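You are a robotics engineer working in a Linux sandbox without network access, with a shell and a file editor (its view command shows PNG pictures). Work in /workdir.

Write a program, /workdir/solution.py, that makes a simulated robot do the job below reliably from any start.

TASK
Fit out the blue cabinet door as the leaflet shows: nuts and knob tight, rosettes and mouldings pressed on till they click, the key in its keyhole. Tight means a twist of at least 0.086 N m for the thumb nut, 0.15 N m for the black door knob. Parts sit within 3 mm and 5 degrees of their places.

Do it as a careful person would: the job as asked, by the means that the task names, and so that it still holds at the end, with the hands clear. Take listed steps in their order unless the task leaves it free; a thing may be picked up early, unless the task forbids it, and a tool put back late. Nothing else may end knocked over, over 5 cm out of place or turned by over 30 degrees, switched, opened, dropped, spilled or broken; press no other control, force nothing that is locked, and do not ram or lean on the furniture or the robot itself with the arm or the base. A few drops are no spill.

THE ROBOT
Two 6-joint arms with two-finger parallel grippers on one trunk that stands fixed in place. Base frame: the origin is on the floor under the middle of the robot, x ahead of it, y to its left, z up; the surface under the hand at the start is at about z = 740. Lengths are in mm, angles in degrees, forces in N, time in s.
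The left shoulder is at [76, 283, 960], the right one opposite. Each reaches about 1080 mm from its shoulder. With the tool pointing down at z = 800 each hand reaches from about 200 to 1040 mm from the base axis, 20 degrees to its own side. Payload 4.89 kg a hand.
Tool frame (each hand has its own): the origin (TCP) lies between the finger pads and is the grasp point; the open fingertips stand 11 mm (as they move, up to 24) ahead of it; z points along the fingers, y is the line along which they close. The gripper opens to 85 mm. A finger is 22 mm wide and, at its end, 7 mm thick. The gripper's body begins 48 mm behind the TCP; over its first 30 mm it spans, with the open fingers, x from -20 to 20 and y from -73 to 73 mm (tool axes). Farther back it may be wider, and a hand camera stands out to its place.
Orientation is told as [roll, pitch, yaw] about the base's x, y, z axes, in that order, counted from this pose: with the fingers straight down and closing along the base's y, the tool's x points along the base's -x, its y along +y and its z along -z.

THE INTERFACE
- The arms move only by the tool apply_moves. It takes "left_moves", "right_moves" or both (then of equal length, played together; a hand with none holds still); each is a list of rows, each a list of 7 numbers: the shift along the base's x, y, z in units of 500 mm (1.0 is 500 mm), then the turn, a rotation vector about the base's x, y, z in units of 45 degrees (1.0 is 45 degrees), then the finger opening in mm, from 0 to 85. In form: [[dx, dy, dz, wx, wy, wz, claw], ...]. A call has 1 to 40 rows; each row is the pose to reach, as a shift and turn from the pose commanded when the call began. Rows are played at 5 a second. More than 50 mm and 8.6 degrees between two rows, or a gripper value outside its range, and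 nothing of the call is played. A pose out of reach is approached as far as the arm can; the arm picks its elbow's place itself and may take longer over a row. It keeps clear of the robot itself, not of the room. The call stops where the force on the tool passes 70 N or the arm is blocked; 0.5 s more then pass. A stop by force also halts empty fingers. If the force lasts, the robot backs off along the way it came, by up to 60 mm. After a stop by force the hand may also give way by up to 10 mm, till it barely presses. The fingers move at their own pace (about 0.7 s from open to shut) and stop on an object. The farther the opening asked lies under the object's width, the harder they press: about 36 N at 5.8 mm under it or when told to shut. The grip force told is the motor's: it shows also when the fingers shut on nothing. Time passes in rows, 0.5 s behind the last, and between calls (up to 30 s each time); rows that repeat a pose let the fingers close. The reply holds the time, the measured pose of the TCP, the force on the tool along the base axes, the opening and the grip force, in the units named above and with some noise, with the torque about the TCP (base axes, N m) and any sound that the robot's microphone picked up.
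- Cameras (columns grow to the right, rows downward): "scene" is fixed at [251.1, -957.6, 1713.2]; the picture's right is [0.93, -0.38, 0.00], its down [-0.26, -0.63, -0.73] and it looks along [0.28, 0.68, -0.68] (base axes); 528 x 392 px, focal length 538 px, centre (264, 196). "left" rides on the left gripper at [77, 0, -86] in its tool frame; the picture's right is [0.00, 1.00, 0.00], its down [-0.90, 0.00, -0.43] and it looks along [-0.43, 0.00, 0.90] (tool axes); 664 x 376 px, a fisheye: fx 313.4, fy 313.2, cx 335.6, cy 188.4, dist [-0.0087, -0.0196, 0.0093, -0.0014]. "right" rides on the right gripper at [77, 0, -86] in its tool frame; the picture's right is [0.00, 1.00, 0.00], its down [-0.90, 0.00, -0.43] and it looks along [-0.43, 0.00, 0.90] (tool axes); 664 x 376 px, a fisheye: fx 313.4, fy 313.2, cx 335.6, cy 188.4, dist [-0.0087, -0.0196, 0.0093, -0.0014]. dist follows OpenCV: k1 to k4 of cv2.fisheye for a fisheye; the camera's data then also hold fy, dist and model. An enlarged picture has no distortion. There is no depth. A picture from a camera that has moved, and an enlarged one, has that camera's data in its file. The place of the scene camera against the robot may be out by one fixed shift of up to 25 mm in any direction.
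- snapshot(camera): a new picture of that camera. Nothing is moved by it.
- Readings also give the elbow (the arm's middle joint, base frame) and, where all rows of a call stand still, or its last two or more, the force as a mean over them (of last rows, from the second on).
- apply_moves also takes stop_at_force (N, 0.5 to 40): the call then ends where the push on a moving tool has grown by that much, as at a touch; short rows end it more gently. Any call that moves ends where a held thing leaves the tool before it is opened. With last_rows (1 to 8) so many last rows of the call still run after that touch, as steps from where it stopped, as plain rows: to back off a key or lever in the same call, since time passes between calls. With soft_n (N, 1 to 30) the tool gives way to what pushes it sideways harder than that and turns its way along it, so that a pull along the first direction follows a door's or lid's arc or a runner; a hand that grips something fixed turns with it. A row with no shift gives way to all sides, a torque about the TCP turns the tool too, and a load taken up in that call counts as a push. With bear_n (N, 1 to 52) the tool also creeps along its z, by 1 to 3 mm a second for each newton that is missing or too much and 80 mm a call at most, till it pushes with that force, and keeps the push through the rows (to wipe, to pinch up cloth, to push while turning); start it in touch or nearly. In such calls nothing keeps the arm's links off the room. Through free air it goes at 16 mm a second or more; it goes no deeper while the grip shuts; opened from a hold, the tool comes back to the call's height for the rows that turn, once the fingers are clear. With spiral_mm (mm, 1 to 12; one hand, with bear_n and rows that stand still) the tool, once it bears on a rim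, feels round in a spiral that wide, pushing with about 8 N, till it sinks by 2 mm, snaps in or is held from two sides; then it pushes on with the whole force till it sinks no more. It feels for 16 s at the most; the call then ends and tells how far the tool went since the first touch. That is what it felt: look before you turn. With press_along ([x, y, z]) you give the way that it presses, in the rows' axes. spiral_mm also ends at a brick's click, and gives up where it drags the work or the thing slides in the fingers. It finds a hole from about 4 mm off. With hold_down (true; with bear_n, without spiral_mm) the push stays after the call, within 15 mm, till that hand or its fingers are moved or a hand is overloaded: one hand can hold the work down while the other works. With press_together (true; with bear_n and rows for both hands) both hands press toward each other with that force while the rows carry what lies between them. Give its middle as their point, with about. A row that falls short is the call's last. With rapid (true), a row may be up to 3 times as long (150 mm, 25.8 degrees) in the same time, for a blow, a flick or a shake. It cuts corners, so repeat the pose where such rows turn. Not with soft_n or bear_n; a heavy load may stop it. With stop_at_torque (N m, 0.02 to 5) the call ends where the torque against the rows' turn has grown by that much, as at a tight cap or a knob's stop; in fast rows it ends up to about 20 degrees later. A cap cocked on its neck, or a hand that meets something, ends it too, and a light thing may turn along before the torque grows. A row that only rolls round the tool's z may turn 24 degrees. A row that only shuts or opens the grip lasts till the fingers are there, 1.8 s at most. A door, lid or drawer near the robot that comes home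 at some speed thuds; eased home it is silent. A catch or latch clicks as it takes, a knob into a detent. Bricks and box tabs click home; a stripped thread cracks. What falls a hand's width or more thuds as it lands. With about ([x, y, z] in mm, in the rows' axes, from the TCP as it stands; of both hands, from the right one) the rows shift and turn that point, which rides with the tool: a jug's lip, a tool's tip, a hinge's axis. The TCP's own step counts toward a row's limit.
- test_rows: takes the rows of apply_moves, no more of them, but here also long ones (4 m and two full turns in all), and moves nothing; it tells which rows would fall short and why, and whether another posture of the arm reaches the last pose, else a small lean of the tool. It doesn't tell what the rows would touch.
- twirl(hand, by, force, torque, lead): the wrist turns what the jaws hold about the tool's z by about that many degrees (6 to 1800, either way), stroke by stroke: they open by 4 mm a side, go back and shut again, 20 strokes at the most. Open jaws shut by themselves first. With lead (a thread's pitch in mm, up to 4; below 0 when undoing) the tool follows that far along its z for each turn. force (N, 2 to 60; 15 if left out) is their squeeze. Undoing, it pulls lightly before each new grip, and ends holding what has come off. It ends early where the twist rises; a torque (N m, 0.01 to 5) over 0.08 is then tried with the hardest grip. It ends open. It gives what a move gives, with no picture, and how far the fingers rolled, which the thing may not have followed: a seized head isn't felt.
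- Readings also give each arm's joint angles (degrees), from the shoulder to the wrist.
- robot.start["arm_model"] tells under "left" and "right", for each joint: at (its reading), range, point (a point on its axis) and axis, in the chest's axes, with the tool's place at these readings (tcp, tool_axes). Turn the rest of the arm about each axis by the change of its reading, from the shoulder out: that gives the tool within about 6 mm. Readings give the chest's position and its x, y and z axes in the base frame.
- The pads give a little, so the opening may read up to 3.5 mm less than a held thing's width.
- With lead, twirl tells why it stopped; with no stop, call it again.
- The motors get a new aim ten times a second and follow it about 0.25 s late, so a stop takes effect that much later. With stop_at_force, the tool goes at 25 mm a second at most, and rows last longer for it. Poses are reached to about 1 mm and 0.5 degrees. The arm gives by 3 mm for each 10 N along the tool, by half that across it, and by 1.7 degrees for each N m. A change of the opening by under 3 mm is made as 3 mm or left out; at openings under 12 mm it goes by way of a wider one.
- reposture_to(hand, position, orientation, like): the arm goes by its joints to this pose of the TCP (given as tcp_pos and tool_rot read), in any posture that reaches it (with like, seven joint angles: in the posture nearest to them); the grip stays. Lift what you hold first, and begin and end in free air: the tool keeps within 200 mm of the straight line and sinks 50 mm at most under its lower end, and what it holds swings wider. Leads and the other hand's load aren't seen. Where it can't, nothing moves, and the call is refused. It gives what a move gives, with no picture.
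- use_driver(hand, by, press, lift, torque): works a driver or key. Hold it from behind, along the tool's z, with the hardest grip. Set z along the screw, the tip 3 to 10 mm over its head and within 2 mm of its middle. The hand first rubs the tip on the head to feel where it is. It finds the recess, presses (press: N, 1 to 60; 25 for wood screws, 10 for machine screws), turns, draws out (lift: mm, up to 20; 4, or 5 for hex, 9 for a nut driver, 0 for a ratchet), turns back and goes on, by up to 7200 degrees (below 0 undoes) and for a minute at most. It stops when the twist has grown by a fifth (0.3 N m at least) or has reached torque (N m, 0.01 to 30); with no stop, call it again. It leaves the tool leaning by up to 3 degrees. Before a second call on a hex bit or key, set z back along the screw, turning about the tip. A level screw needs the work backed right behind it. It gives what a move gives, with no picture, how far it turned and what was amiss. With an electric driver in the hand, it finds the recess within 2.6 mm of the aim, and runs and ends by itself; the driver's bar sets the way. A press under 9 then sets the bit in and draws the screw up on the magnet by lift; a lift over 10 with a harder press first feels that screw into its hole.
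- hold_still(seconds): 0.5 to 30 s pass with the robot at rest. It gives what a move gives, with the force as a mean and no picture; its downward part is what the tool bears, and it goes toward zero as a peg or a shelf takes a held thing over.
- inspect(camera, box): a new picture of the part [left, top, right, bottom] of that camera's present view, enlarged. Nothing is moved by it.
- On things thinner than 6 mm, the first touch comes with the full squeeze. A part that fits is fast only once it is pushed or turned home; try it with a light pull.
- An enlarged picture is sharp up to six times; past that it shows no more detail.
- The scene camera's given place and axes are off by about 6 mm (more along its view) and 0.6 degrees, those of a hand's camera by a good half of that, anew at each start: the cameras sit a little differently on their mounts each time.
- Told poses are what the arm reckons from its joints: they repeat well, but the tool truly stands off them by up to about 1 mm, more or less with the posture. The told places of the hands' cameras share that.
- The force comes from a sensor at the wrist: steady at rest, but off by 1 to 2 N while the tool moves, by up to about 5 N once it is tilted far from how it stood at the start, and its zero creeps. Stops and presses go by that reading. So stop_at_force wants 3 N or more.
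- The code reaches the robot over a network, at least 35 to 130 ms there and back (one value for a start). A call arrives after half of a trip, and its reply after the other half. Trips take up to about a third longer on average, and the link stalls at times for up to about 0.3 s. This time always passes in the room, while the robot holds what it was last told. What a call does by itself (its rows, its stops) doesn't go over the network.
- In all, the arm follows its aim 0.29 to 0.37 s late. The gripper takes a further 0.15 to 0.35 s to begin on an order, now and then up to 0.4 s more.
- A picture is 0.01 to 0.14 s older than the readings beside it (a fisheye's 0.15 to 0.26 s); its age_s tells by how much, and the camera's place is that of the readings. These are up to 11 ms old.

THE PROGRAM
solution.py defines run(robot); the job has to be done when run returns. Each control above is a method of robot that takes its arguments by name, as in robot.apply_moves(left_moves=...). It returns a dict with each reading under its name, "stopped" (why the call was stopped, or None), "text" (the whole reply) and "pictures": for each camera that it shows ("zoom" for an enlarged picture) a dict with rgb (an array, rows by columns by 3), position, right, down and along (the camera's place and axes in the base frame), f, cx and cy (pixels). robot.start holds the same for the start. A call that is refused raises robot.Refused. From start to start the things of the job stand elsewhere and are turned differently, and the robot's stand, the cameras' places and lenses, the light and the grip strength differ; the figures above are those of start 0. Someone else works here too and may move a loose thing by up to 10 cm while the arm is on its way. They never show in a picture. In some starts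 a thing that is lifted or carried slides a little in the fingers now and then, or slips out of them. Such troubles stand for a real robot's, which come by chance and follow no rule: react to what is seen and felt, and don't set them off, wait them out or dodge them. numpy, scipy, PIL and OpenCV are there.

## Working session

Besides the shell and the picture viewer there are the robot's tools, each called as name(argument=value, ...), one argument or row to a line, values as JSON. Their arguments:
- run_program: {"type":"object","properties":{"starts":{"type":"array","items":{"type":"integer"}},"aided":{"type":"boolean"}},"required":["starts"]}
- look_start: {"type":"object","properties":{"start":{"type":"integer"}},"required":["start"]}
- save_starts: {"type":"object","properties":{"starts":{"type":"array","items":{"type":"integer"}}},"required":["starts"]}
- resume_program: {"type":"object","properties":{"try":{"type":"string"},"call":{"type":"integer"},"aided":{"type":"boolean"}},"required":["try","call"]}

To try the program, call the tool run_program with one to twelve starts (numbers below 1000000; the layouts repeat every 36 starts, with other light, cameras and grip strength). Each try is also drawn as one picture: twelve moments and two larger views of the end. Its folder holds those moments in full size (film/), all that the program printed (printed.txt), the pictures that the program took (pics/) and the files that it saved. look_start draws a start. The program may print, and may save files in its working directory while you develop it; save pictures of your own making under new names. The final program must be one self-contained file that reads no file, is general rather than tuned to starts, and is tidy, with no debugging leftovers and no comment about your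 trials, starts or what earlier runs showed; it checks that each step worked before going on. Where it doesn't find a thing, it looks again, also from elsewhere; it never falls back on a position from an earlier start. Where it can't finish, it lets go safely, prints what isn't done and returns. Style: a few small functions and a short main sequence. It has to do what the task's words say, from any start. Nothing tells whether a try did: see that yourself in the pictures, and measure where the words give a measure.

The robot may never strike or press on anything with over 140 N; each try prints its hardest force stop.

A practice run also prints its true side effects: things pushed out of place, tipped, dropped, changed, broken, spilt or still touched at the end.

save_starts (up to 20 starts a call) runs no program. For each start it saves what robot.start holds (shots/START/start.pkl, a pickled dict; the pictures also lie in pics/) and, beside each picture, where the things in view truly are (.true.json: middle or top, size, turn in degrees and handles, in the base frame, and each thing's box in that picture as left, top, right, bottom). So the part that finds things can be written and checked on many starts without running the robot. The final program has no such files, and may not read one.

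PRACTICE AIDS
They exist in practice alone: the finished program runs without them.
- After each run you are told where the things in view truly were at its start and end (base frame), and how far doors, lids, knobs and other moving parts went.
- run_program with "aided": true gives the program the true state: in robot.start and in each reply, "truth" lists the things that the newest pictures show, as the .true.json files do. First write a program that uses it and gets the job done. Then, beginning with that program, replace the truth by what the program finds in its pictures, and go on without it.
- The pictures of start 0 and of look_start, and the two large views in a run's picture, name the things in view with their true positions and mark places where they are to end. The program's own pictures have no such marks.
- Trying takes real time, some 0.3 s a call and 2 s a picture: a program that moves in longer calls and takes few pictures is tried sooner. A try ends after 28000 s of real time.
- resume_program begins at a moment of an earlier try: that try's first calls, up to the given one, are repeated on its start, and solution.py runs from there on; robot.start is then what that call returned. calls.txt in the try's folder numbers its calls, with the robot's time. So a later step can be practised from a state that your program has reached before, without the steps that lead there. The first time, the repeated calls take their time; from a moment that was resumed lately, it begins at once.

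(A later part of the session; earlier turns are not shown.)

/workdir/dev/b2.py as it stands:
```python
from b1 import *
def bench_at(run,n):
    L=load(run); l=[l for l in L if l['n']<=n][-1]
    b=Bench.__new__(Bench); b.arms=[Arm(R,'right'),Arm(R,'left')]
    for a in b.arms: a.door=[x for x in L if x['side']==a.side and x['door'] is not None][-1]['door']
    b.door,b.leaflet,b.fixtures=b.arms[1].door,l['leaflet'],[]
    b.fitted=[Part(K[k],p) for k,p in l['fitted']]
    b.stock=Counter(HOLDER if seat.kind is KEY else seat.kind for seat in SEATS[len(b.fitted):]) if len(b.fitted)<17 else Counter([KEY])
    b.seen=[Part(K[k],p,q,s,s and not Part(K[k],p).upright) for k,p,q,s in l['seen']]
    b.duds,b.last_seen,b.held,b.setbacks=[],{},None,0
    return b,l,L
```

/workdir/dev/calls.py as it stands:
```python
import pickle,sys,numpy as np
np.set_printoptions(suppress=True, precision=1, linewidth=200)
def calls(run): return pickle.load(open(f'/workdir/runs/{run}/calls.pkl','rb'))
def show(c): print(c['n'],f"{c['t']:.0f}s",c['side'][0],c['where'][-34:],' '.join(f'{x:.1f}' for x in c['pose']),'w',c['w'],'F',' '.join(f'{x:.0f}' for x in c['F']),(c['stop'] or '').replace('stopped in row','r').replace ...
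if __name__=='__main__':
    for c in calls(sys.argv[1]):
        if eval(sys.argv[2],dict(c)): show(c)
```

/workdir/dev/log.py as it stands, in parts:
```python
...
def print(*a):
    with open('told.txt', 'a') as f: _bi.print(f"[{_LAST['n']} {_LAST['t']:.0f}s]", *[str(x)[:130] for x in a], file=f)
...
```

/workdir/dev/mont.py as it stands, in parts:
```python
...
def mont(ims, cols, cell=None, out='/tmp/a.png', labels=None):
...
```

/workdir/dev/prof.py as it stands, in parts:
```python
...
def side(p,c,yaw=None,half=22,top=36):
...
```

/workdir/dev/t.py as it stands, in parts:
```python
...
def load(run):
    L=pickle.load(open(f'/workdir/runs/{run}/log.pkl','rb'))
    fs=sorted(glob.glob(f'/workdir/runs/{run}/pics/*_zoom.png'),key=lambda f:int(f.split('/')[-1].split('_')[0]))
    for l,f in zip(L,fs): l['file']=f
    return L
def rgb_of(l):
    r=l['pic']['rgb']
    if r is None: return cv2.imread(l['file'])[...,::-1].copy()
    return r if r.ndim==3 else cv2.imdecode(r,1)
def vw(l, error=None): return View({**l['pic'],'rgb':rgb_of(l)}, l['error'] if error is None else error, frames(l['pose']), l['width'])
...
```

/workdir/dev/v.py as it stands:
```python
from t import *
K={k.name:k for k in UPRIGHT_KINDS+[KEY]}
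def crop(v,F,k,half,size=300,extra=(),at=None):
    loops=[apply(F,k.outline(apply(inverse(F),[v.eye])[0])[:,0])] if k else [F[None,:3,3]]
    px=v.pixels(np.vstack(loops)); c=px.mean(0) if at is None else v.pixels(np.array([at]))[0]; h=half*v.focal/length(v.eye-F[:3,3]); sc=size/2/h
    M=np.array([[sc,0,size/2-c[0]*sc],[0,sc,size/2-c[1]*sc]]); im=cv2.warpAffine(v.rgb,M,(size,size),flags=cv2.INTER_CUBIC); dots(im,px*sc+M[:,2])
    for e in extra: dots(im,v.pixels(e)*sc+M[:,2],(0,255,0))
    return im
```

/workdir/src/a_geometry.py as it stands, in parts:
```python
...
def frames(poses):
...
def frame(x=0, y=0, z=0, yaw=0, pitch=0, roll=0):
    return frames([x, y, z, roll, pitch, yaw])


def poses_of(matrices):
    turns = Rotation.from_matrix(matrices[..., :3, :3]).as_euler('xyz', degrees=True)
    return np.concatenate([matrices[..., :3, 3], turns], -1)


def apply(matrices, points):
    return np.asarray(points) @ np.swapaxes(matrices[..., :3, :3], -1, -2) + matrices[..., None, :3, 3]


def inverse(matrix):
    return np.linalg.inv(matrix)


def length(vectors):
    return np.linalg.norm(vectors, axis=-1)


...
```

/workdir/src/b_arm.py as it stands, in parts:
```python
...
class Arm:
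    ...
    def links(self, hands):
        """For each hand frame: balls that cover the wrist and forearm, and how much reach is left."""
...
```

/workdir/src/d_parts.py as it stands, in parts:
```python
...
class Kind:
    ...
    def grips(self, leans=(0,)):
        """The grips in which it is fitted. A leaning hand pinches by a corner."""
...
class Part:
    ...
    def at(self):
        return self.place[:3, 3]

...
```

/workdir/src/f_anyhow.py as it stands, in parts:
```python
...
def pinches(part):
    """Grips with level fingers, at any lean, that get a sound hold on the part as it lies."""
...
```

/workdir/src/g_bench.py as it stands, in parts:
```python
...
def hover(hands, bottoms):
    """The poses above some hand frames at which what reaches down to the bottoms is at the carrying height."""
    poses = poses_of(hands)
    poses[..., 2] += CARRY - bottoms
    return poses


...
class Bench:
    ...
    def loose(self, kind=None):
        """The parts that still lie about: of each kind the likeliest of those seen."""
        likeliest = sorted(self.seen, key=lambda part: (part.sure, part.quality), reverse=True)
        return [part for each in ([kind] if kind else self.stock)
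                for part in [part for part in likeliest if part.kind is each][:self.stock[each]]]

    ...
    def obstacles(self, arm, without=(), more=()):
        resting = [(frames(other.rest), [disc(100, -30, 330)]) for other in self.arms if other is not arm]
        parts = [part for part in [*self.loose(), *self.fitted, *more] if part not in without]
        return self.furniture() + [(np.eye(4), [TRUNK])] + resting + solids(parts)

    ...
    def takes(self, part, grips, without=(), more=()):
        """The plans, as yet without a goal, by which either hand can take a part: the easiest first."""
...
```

```bash
cd /workdir/dev; export OMP_NUM_THREADS=1 OPENBLAS_NUM_THREADS=1; sed 's/array//; s/ \+/ /g' ../runs/024_start5/told.txt | cut -c1-130 | tail -n +27 | grep -v "search\|examine hinge \[75" ; python calls.py 024_start5 "139<n<153 or 175<n<188" | cut -c1-200; python - <<'E'
from v import *
L=load('024_start5')
ls=[l for l in L if l['n'] in (141,142,177,178)]
for l in ls: print(l['n'],l['tag'][-40:],l['pose'].round(1), l['plan'] and (poses_of(l['plan'][1]).round(1),poses_of(l['plan'][3]).round(1)))
print([(k,p[:2,3].round(),round(q,2)) for k,p,q,s in ls[-1]['seen']])
mont([rgb_of(l) for l in ls]+[rgb_of(l) for l in L if 170<l['n']<176],3,(600,600))
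E
```

```text
[430 756s] drag hinge
[466 817s] drag hinge
[502 875s] drag hinge
[535 929s] examine hinge [747. 441. 744.] (([746.7, 440.2, 743.2]), 'tilt 0 q 0.67')
[546 956s] put_down hinge
[567 991s] examine hinge [519. -15. 743.] (([518.3, -15.1, 743.2]), 'tilt 0 q 0.52')
[654 1139s] examine knob [717. -63. 755.] (([716.8, -77.4, 755.5]), 'tilt 0 q 0.59')
[665 1168s] put_down thumb nut
[685 1201s] examine thumb nut [519. -40. 749.] (([518.5, -40. , 748.5]), 'tilt 0 q 0.60')
[789 1412s] put_down rosette
[809 1446s] examine rosette [519. -40. 747.] (([518.6, -40.4, 747.2]), 'tilt 0 q 0.68')
[859 1548s] put_down rosette
[880 1582s] examine rosette [519. -40. 747.] (([520.7, -39.9, 747.2]), 'tilt 0 q 0.63')
[965 1746s] drag long moulding
[998 1799s] examine long moulding [1023. -353. 747.] (([1023.3, -352.9, 746.7]), 'tilt 0 q 0.61')
[1007 1825s] put_down long moulding
[1029 1862s] examine long moulding [519. -40. 747.] (([518.3, -39.4, 746.7]), 'tilt 0 q 0.47')
[1071 1950s] examine key [843. 279. 779.] (([842.7, 278.8, 780. ]), 'tilt 5 q 0.41')
[1084 1982s] INJECTED drop of key at [755. 128. 891.]
[1110 2039s] examine key [791. 192. 744.] (([791.3, 191.9, 744.2]), 'tilt 89 q 0.54')
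[1119 2058s] put_down key
[1139 2094s] examine key [544. 10. 744.] (([543.9, 10.9, 744. ]), 'tilt 91 q 0.54')
140 249s l xpr>/advance/make_reachable/aim/go 767.9 470.5 862.3 -0.5 -19.8 74.9 w 85.1 F 0 0 1  
141 250s l ce/make_reachable/aim/picture/stay 767.8 470.2 862.1 -0.4 -19.9 74.9 w 85.1 F 0 -0 1  
143 253s l ance/make_reachable/told/drag/stay 767.8 470.2 862.1 -0.4 -19.9 74.9 w 0.0 F 0 -0 1  
144 254s l >/advance/make_reachable/told/drag 768.3 468.6 818.8 0.2 -20.3 75.2 w 0.0 F -0 0 1  
145 256s l nce/make_reachable/told/drag/lower 768.1 468.6 794.0 0.1 -20.3 75.3 w 0.0 F 0 -0 1  
146 257s l nce/make_reachable/told/drag/lower 768.3 468.4 785.0 0.2 -19.8 74.7 w 0.0 F 0 -1 1  
147 260s l nce/make_reachable/told/drag/lower 768.5 468.5 770.3 0.2 -19.8 74.7 w 0.0 F -0 0 1  
148 263s l >/advance/make_reachable/told/drag 754.0 444.3 768.6 -0.2 -20.2 75.0 w 0.0 F 1 3 7  
149 264s l ke_reachable/told/drag/let_go/stay 754.0 444.2 768.6 -0.2 -20.2 75.0 w 0.0 F 0 3 8  
150 266s l ce/make_reachable/told/drag/let_go 751.5 437.2 784.5 0.0 -20.0 74.9 w 0.0 F -0 -0 -0  
151 267s l ke_reachable/told/drag/let_go/lift 751.4 436.7 858.7 -0.1 -20.0 74.9 w 0.0 F -0 0 -0  
152 270s l ld/search/scan_round/look_round/go 626.3 399.3 943.5 -0.1 -0.2 16.9 w 85.1 F 0 0 1  
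176 319s l xpr>/advance/make_reachable/aim/go 762.7 451.2 862.3 0.0 -20.0 45.2 w 85.1 F 0 0 1  
177 320s l ce/make_reachable/aim/picture/stay 762.7 450.9 862.1 0.0 -20.0 45.2 w 85.1 F -0 -0 1  
179 323s l ance/make_reachable/told/drag/stay 762.7 451.0 862.1 0.0 -20.0 45.2 w 0.0 F -0 -0 1  
180 324s l >/advance/make_reachable/told/drag 761.9 450.4 818.8 0.0 -20.1 44.8 w 0.0 F -0 0 1  
181 326s l nce/make_reachable/told/drag/lower 761.7 450.8 793.6 0.0 -20.0 44.8 w 0.0 F -0 0 2  
182 327s l nce/make_reachable/told/drag/lower 761.8 450.8 784.9 0.0 -20.0 44.8 w 0.0 F -0 1 1  
183 330s l nce/make_reachable/told/drag/lower 762.1 450.5 772.8 0.0 -20.0 44.7 w 0.0 F -0 1 2 r 12 (left hand): TOUCH 
184 332s l >/advance/make_reachable/told/drag 749.2 443.0 769.3 0.0 -20.1 44.8 w 0.0 F 0 1 1  
185 334s l ke_reachable/told/drag/let_go/stay 749.2 443.0 769.2 0.0 -20.0 44.8 w 0.0 F -0 1 1  
186 335s l ce/make_reachable/told/drag/let_go 743.7 437.9 788.3 0.0 -20.1 44.8 w 0.0 F -0 1 0  
187 336s l ke_reachable/told/drag/let_go/lift 744.1 437.8 857.8 0.0 -20.1 44.8 w 0.0 F -0 1 0  
142 fit/<genexpr>/advance/make_reachable/aim [767.8 470.2 862.1  -0.4 -19.9  74.9] (array([ 761.6,  463.8,  740. ,    0. ,    0. , -105.9]), array([ 746.6,  437.8,  740. ,    0. ,    0. , -105.9]))
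178 fit/<genexpr>/advance/make_reachable/aim [762.7 450.9 862.1   0.  -20.   45.2] (array([ 752.7,  447.5,  740. ,    0. ,    0. , -105.7]), array([ 739.7,  440. ,  740. ,    0. ,    0. , -105.7]))
[('panel', array([ 465., -219.]), np.float64(0.9)), ('long moulding', array([ 700., -351.]), np.float64(1.03)), ('long moulding', array([1032., -366.]), np.float64(1.03)), ('short moulding', array([ 891., -330.]), np.float64(1.03)), ('backplate', array([577., 117.]), np.float64(1.01)), ('rosette', array([802., 133.]), np.float64(1.02)), ('key holder', array([843., 279.]), np.float64(0.82)), ('rosette', array([894., 382.]), np.float64(0.96)), ('rosette', array([977., 356.]), np.float64(0.95)), ('short moulding', array([ 763., -250.]), np.float64(0.8)), ('rosette', array([738., 346.]), np.float64(0.95)), ('knob', array([716., -78.]), np.float64(0.85)), ('thumb nut', array([683., 213.]), np.float64(0.97)), ('thumb nut', array([492., 177.]), np.float64(0.96)), ('thumb nut', array([452., 334.]), np.float64(0.95)), ('thumb nut', array([717.,  34.]), np.float64(0.91)), ('hinge', array([753., 447.]), np.float64(0.64))]
```

View /tmp/a.png

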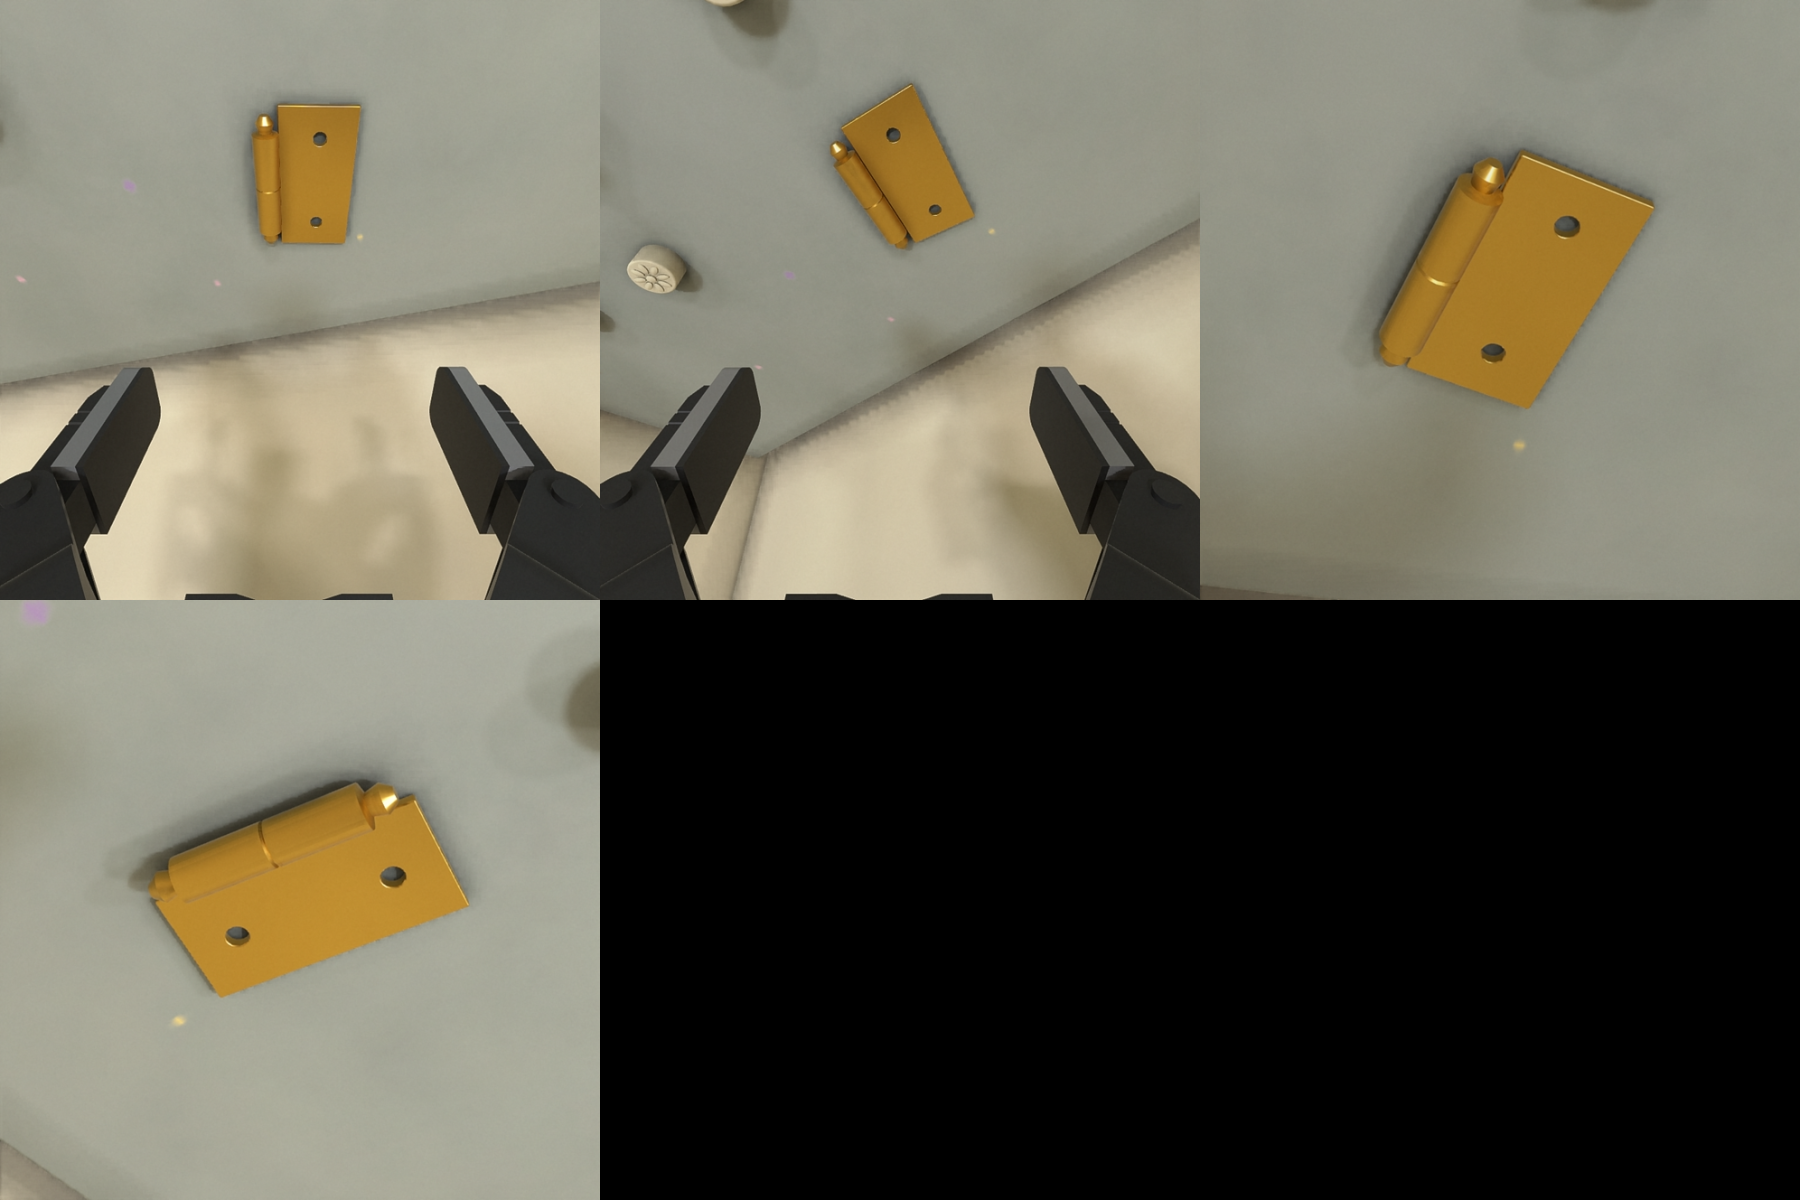

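```bash
cd /workdir/dev; export OMP_NUM_THREADS=1 OPENBLAS_NUM_THREADS=1; cat > k9.py <<'E'
from b2 import *
b,l,L=bench_at(sys.argv[1],int(sys.argv[2])); kind=K[sys.argv[3]]
part=min(b.loose(kind),key=lambda p:length(p.at[:2]-eval(sys.argv[4]))); print(poses_of(part.place),poses_of(inverse(b.door)@part.place), poses_of(inverse(b.door)@b.leaflet))
gr=pinches(part); tk=b.takes(part,gr); print(len(gr),len(tk))
seen={}
for arm in b.arms:
  ob=b.obstacles(arm,[part]); names=[(i,j) for i,(p,pr) in enumerate(ob) for j in range(len(pr))]+['reach']
  for g in gr:
    h=poses_of(part.place@g.hand); hi=hover(part.place@g.hand,part.bottom)
    gaps=arm.gaps([h,hi],g.opening,ob).min(0)
    key=(arm.side[0],round(h[4]),round(h[5]/10)*10,round(g.width/4)*4)
    if key not in seen or gaps.min()>seen[key][0]: seen[key]=(gaps.min(),names[gaps.argmin()])
for k,v in sorted(seen.items(),key=lambda kv:-kv[1][0])[:14]: print(k,'%.1f'%v[0],v[1])
E
python k9.py 024_start5 142 hinge "(762,464)"
```

```text
[ 761.59  463.77  740.      0.      0.   -105.94] [  43.5   503.3   -32.      0.      0.   -105.99] [169.   32.  -32.    0.    0.   -0.5]
101 0
('l', 40, -20, 64) -18.2 (0, 1)
('l', -40, 160, 64) -18.2 (0, 1)
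('l', 50, -20, 64) -25.4 reach
('l', -28, 160, 64) -26.1 (0, 1)
('l', 28, -20, 64) -26.1 (0, 1)
('l', 0, -110, 48) -26.8 (0, 1)
('l', 0, 70, 48) -26.8 (0, 1)
('l', 0, -110, 12) -27.5 (0, 1)
('l', 0, 70, 12) -27.5 (0, 1)
('l', 15, -20, 64) -36.5 (0, 1)
('l', -15, 160, 64) -36.5 (0, 1)
('l', 0, 160, 64) -47.0 (0, 1)
('l', 0, -20, 64) -47.0 (0, 1)
('l', 0, 160, 72) -54.3 (0, 1)
```

```bash
cd /workdir/dev; export OMP_NUM_THREADS=1 OPENBLAS_NUM_THREADS=1; cat >> k9.py <<'E'
print([ (k[1:],round(v[0]),v[1]) for k,v in seen.items() if k[0]=='l' and k[2] in (70,-110)])
arm=b.arms[1]; ob=b.obstacles(arm,[part]); names=[(i,j) for i,(p,pr) in enumerate(ob) for j in range(len(pr))]+['reach']
for g in kind.grips((0,-15,-28,15,28))[:10]:
    h=poses_of(part.place@g.hand); gaps=arm.gaps([h,hover(part.place@g.hand,part.bottom)],g.opening,ob).min(0)
    c,r,sp=arm.links(frames(h)[None])
    print(h.round(),gaps.min().round(),names[gaps.argmin()],(apply(inverse(b.door),c[0])[:,1]+r).round())
E
python k9.py 024_start5 142 hinge "(762,464)" | tail -11; python calls.py 016_start5 "pose[1]>440 and pose[2]<790" | head -3
```

```text
[((0, -110, 48), -27, (0, 1)), ((0, 70, 48), -27, (0, 1)), ((0, -110, 12), -28, (0, 1)), ((0, 70, 12), -28, (0, 1))]
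[ 779.  459.  768.    0.    0. -106.] -48.0 (0, 1) [566. 543. 668. 644. 627. 610.]
[ 778.  457.  770.    0.  -15. -106.] -98.0 (0, 1) [625. 595. 718. 687. 664. 634.]
[ 780.  463.  770.    0.  -28. -106.] -145.0 (0, 1) [680. 645. 765. 729. 700. 659.]
[ 779.  460.  770.    0.   15. -106.] 1.0 (0, 1) [508. 492. 619. 601. 591. 587.]
[ 778.  455.  770.    0.   28. -106.] 5.0 (0, 0) [453. 445. 573. 561. 557. 565.]
[779. 459. 768.   0.   0.  74.] -48.0 (0, 1) [566. 543. 668. 644. 627. 610.]
[779. 460. 770.   0. -15.  74.] 1.0 (0, 1) [508. 492. 619. 601. 591. 587.]
[778. 455. 770.   0. -28.  74.] 5.0 (0, 0) [453. 445. 573. 561. 557. 565.]
[778. 457. 770.   0.  15.  74.] -98.0 (0, 1) [625. 595. 718. 687. 664. 634.]
[780. 463. 770.   0.  28.  74.] -145.0 (0, 1) [680. 645. 765. 729. 700. 659.]
117 188s l hable/set_aside/bring/take/descend 775.9 448.3 786.0 -0.1 -15.2 74.1 w 18.2 F 0 0 1  
118 190s l hable/set_aside/bring/take/descend 775.9 448.3 769.7 -0.1 -14.9 74.0 w 18.2 F -1 -0 0  
119 192s l eachable/set_aside/bring/take/stay 775.9 448.2 769.9 -0.1 -14.7 74.0 w 11.9 F -0 -0 1  
```

```bash
cd /workdir/dev; export OMP_NUM_THREADS=1 OPENBLAS_NUM_THREADS=1; for s in 18 19 14 17 11 16; do echo == $s; sed 's/array//; s/ \+/ /g' ../runs/024_start$s/told.txt | cut -c1-130 | grep -v "search" | tail -n 9; done; python - <<'E'
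from v import *
L=load('024_start9')
ls=[l for l in L if 546<l['n']<562]
for l in ls: print(l['n'],l['tag'][-40:],l['pose'].round(1))
ims=[]
for l in ls:
    v=vw(l); ims.append(crop(v,frame(602,-56,787),None,60,450))
mont(ims,4,(450,450))
E
```

```text
== 18
[1370 2689s] drag key
[1404 2752s] examine key [677. -1. 775.] (([677.2, -1.2, 776.1]), 'tilt 90 q 0.45')
[1415 2777s] put_down key
[1419 2784s] the left arm was stopped in row 1 (left hand): the held thing left the tool; the commanded pose is now the measured o
[1447 2837s] examine key [479. 8. 743.] (([478.7, 7.2, 744.2]), 'tilt 90 q 0.57')
[1457 2860s] the right arm was stopped in row 4 (right hand): the held thing left the tool; the commanded pose is now the measured
[1484 2916s] examine key [485. 6. 743.] (([485.8, 6. , 743.6]), 'tilt 89 q 0.52')
[1501 2953s] the key is not in the fingers as it should be
[1501 2953s] Stopped: a key could not be fitted. Not fitted: key
== 19
[1112 2180s] examine key [ 675. -117. 783.] (([ 674.6, -117.2, 782.9]), 'tilt 108 q 0.49')
[1115 2189s] drag key
[1149 2254s] examine key [ 675. -117. 783.] (([ 674.7, -117.2, 782.7]), 'tilt 108 q 0.57')
[1153 2269s] drag key
[1188 2337s] examine key [ 675. -114. 783.] (([ 674.6, -114.3, 782.8]), 'tilt 108 q 0.57')
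[1196 2356s] the key is not in the fingers as it should be
[1224 2411s] examine key [676. -75. 776.] (([676. , -74.8, 775.5]), 'tilt 90 q 0.47')
[1227 2423s] drag key
[1262 2491s] examine key [696. -73. 776.] (([695.8, -73.4, 776.1]), 'tilt 90 q 0.50')
== 14
[722 1293s] examine key [595. 5. 776.] (([595.1, 5.3, 776.2]), 'tilt 90 q 0.58')
[730 1317s] something is in the way of the right hand
[758 1374s] examine key [595. 5. 775.] (([595. , 5.2, 776.1]), 'tilt 90 q 0.51')
[767 1399s] the key is not in the fingers as it should be
[796 1463s] examine key [589. 8. 776.] (([588.6, 8.2, 776.2]), 'tilt 90 q 0.58')
[801 1478s] drag key
[836 1550s] examine key [600. 8. 776.] (([600.1, 7.6, 776.1]), 'tilt 90 q 0.51')
[857 1600s] the key is not in the fingers as it should be
[886 1661s] examine key [525. -46. 788.] (([525. , -47.1, 788.1]), 'tilt 6 q 0.49')
== 17
[640 1138s] the right arm was stopped in row 4 (right hand): the held thing left the tool; the commanded pose is now the measured 
[665 1185s] examine long moulding [ 614. -327. 747.] (([ 613.9, -327.3, 746.7]), 'tilt 0 q 0.51')
[727 1305s] examine key [791. 287. 779.] (([791.2, 288.5, 779.9]), 'tilt 5 q 0.53')
[739 1331s] INJECTED drop of key at [525. -98. 891.]
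[765 1391s] examine key [535. -79. 781.] (([535.6, -79.6, 781.5]), 'tilt 105 q 0.61')
[773 1412s] the key is not in the fingers as it should be
[801 1468s] examine key [532. -72. 781.] (([532.1, -71.9, 781.1]), 'tilt 103 q 0.59')
[822 1525s] the key is not in the fingers as it should be
[852 1589s] examine key [ 524. -100. 788.] (([ 524.1, -100.1, 788.1]), 'tilt 2 q 0.47')
== 11
[658 1246s] examine key [521. -74. 744.] (([521.5, -73.7, 744.2]), 'tilt 90 q 0.63')
[663 1262s] drag key
[697 1341s] examine key [518. -66. 744.] (([518. , -66.1, 744.2]), 'tilt 89 q 0.60')
[708 1370s] the left arm was stopped in row 4 (left hand): the held thing left the tool; the commanded pose is now the measured on
[736 1434s] examine key [515. -62. 743.] (([515.2, -61.5, 744.1]), 'tilt 90 q 0.59')
[747 1462s] put_down key
[767 1497s] examine key [470. -40. 744.] (([471. , -40.2, 744.2]), 'tilt 90 q 0.58')
[784 1547s] the key is not in the fingers as it should be
[813 1612s] examine key [ 574. -101. 788.] (([ 574.4, -101.3, 788. ]), 'tilt 6 q 0.58')
== 16
[125 218s] put_down short moulding
[144 249s] examine short moulding [570. -40. 747.] (([569.9, -40.2, 746.7]), 'tilt 0 q 0.62')
[172 306s] put_down hinge
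[193 340s] examine hinge [595. 85. 743.] (([595.4, 86.3, 743.2]), 'tilt 0 q 0.63')
[279 493s] put_down thumb nut
[300 526s] examine thumb nut [570. 60. 749.] (([568.9, 60.5, 748.5]), 'tilt 0 q 0.70')
[565 995s] examine key [783. 418. 779.] (([783.9, 418.7, 780.1]), 'tilt 5 q 0.52')
[577 1020s] INJECTED drop of key at [754. 290. 890.]
[603 1070s] examine key [777. 323. 744.] (([777.6, 322.6, 744.2]), 'tilt 90 q 0.63')
550 dvance/told/search/scan_round/look_round [ 613.4   16.3  932.5   -0.2    0.  -108.5]
553 dvance/told/search/scan_round/look_round [ 521.9 -108.   973.     0.4   -0.1   10.8]
556 dvance/told/search/scan_round/look_round [ 576.7 -218.   931.9   -0.1   -0.1   90.8]
559 dvance/told/search/scan_round/look_round [ 694.1 -116.6  932.4    0.1    0.2  171.2]
```

View /tmp/a.png

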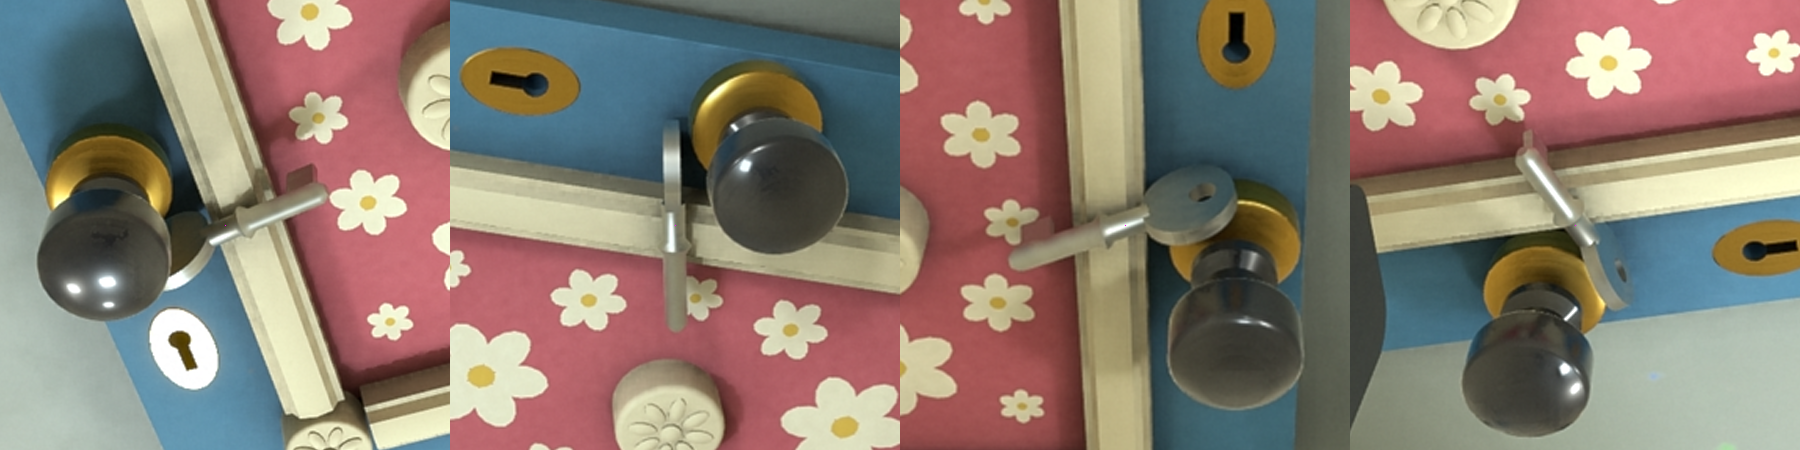

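```bash
cd /workdir/dev; export OMP_NUM_THREADS=1 OPENBLAS_NUM_THREADS=1; python - <<'E'
import json,glob
d=json.load(open('/workdir/shots/0/pics/000_scene.true.json')); 
print(type(d), d.keys() if isinstance(d,dict) else '')
for t in (d if isinstance(d,list) else d['things']):
    if 'key' in t['name'] or 'hinge' in t['name']: print(t)
print(json.load(open('/workdir/start0/pics/000_scene.json')))
E
ls ../start0/pics; python calls.py 023_start4 "n>703"
```

```text
<class 'dict'> dict_keys(['time_s', 'things'])
{'name': 'brass hinge', 'centre': [608.0, 315.0, 746.0], 'size': [72.0, 48.0, 12.0], 'yaw': 56.0, 'tilt': 0, 'foot_top_z': [740.0, 752.0], 'box': [203, 119, 224, 136]}
{'name': 'brass hinge', 'centre': [446.0, 130.0, 746.0], 'size': [72.0, 48.0, 12.0], 'yaw': -147.0, 'tilt': 0, 'foot_top_z': [740.0, 752.0], 'box': [161, 169, 191, 189]}
{'name': 'cabinet key', 'centre': [701.0, 352.0, 777.0], 'size': [24.0, 6.0, 58.0], 'yaw': -96.0, 'tilt': 5, 'foot_top_z': [747.0, 807.0]}
{'position': [251.1, -957.6, 1713.2], 'right': [0.9264, -0.3766, 0.0], 'down': [-0.2561, -0.63, -0.7332], 'along': [0.2761, 0.6792, -0.6801], 'f': 538.5, 'cx': 264.0, 'cy': 196.0, 'age_s': 0.113}
000_left.json
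000_left.png
000_right.json
000_right.png
000_scene.json
000_scene.png
704 1230s l nexpr>/advance/install/carry/carry 573.7 -97.9 855.4 0.0 0.1 89.9 w 4.1 F 1 1 0  
705 1231s l vance/install/line_up/picture/stay 573.8 -97.9 855.7 0.0 0.1 89.9 w 4.1 F 1 0 -0  
707 1232s l expr>/advance/install/set_on/lower 573.9 -98.3 848.1 0.0 0.1 89.9 w 4.1 F 1 1 0  
708 1234s l expr>/advance/install/set_on/lower 573.2 -97.8 839.3 0.0 0.1 89.9 w 4.1 F 1 1 -1  
709 1238s l expr>/advance/install/set_on/lower 573.6 -97.7 819.2 0.0 0.1 89.9 w 4.1 F 2 0 0 r 19 (left hand): TOUCH 
710 1240s l dvance/install/release/let_go/stay 573.6 -97.8 819.2 0.0 0.1 89.9 w 13.9 F 2 1 -0  
711 1241s l pr>/advance/install/release/let_go 573.3 -98.0 839.0 0.0 0.1 89.9 w 13.9 F 1 0 -0  
712 1242s l dvance/install/release/let_go/lift 573.3 -97.6 857.5 0.0 0.1 89.9 w 13.9 F 2 0 -1  
713 1245s l withdraw/go 329.7 295.0 1060.2 -0.2 -0.5 0.4 w 13.9 F 1 1 0  
714 1246s r withdraw/go 330.1 -398.9 1060.0 -0.2 -0.1 -0.2 w 0.0 F -1 -1 -0  
715 1247s l withdraw/go 329.9 294.9 1060.3 0.2 0.1 0.0 w 13.9 F 1 1 0  
```

View /workdir/runs/023_start4/film.png

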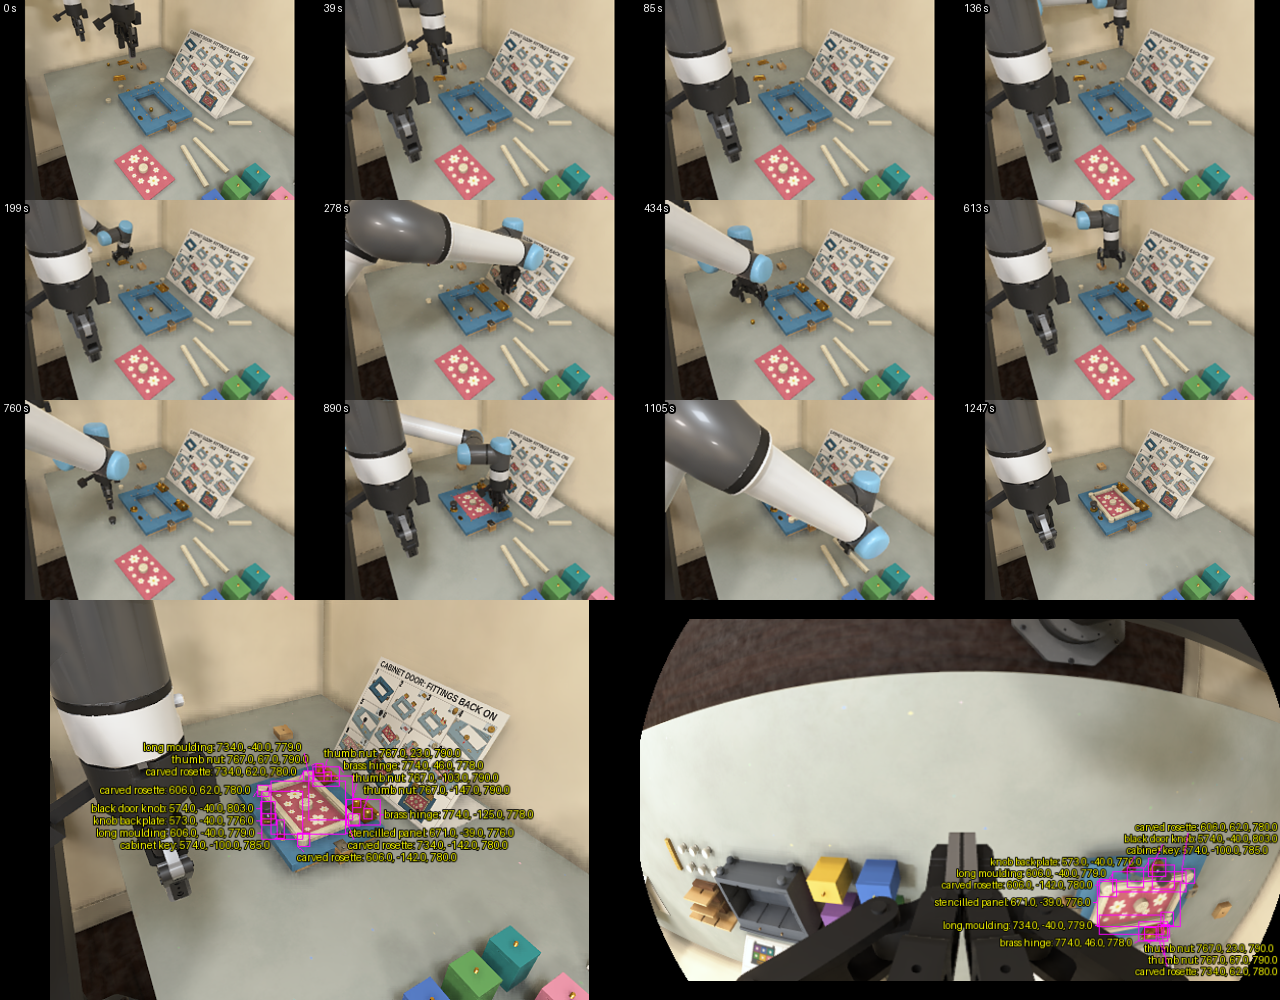

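```bash
cd /workdir; ls; ls src dev; wc -l src/*; cat build.sh
```

```text
bak
build.sh
dev
pics
runs
shots
solution.py
src
start0
dev:
TH.pkl
a1.py
a2.py
a3.py
a4.py
b1.py
b2.py
base.py
brief.py
c1.py
cal011.pkl
calls.py
d1.py
d2.py
d3.py
dbg.py
doors.pkl
drop.py
dropkey.py
drops
e1.py
e2.py
e3.py
e4.py
e5.py
e6.py
ev.py
fast.py
g0.py
g1.py
g2.py
g3.py
k1.py
k2.py
k3.py
k4.py
k5.py
k6.py
k7.py
k8.py
k9.py
l1.py
leaf011.pkl
log.py
look.py
m1.py
m2.py
m3.py
meas.py
mem.py
mont.py
mp.py
ov.py
p1.py
p2.py
prof.py
q.py
q2.py
res.py
room.py
s1.py
six.pkl
six.py
slips.py
sp.py
sub.py
sv
sv.py
t.py
truth.pkl
v.py
x1.py
x10.py
x11.py
x2.py
x6.py
x7.py
x8.py
x9.py

src:
a_geometry.py
b_arm.py
c_view.py
d_parts.py
e_upright.py
f_anyhow.py
g_bench.py
h_job.py
  134 src/a_geometry.py
  164 src/b_arm.py
  190 src/c_view.py
  266 src/d_parts.py
  116 src/e_upright.py
  195 src/f_anyhow.py
  275 src/g_bench.py
  390 src/h_job.py
 1730 total
#!/bin/sh
cd /workdir; cat src/[a-z]_*.py "$@" > solution.py; python -c "import solution"
```

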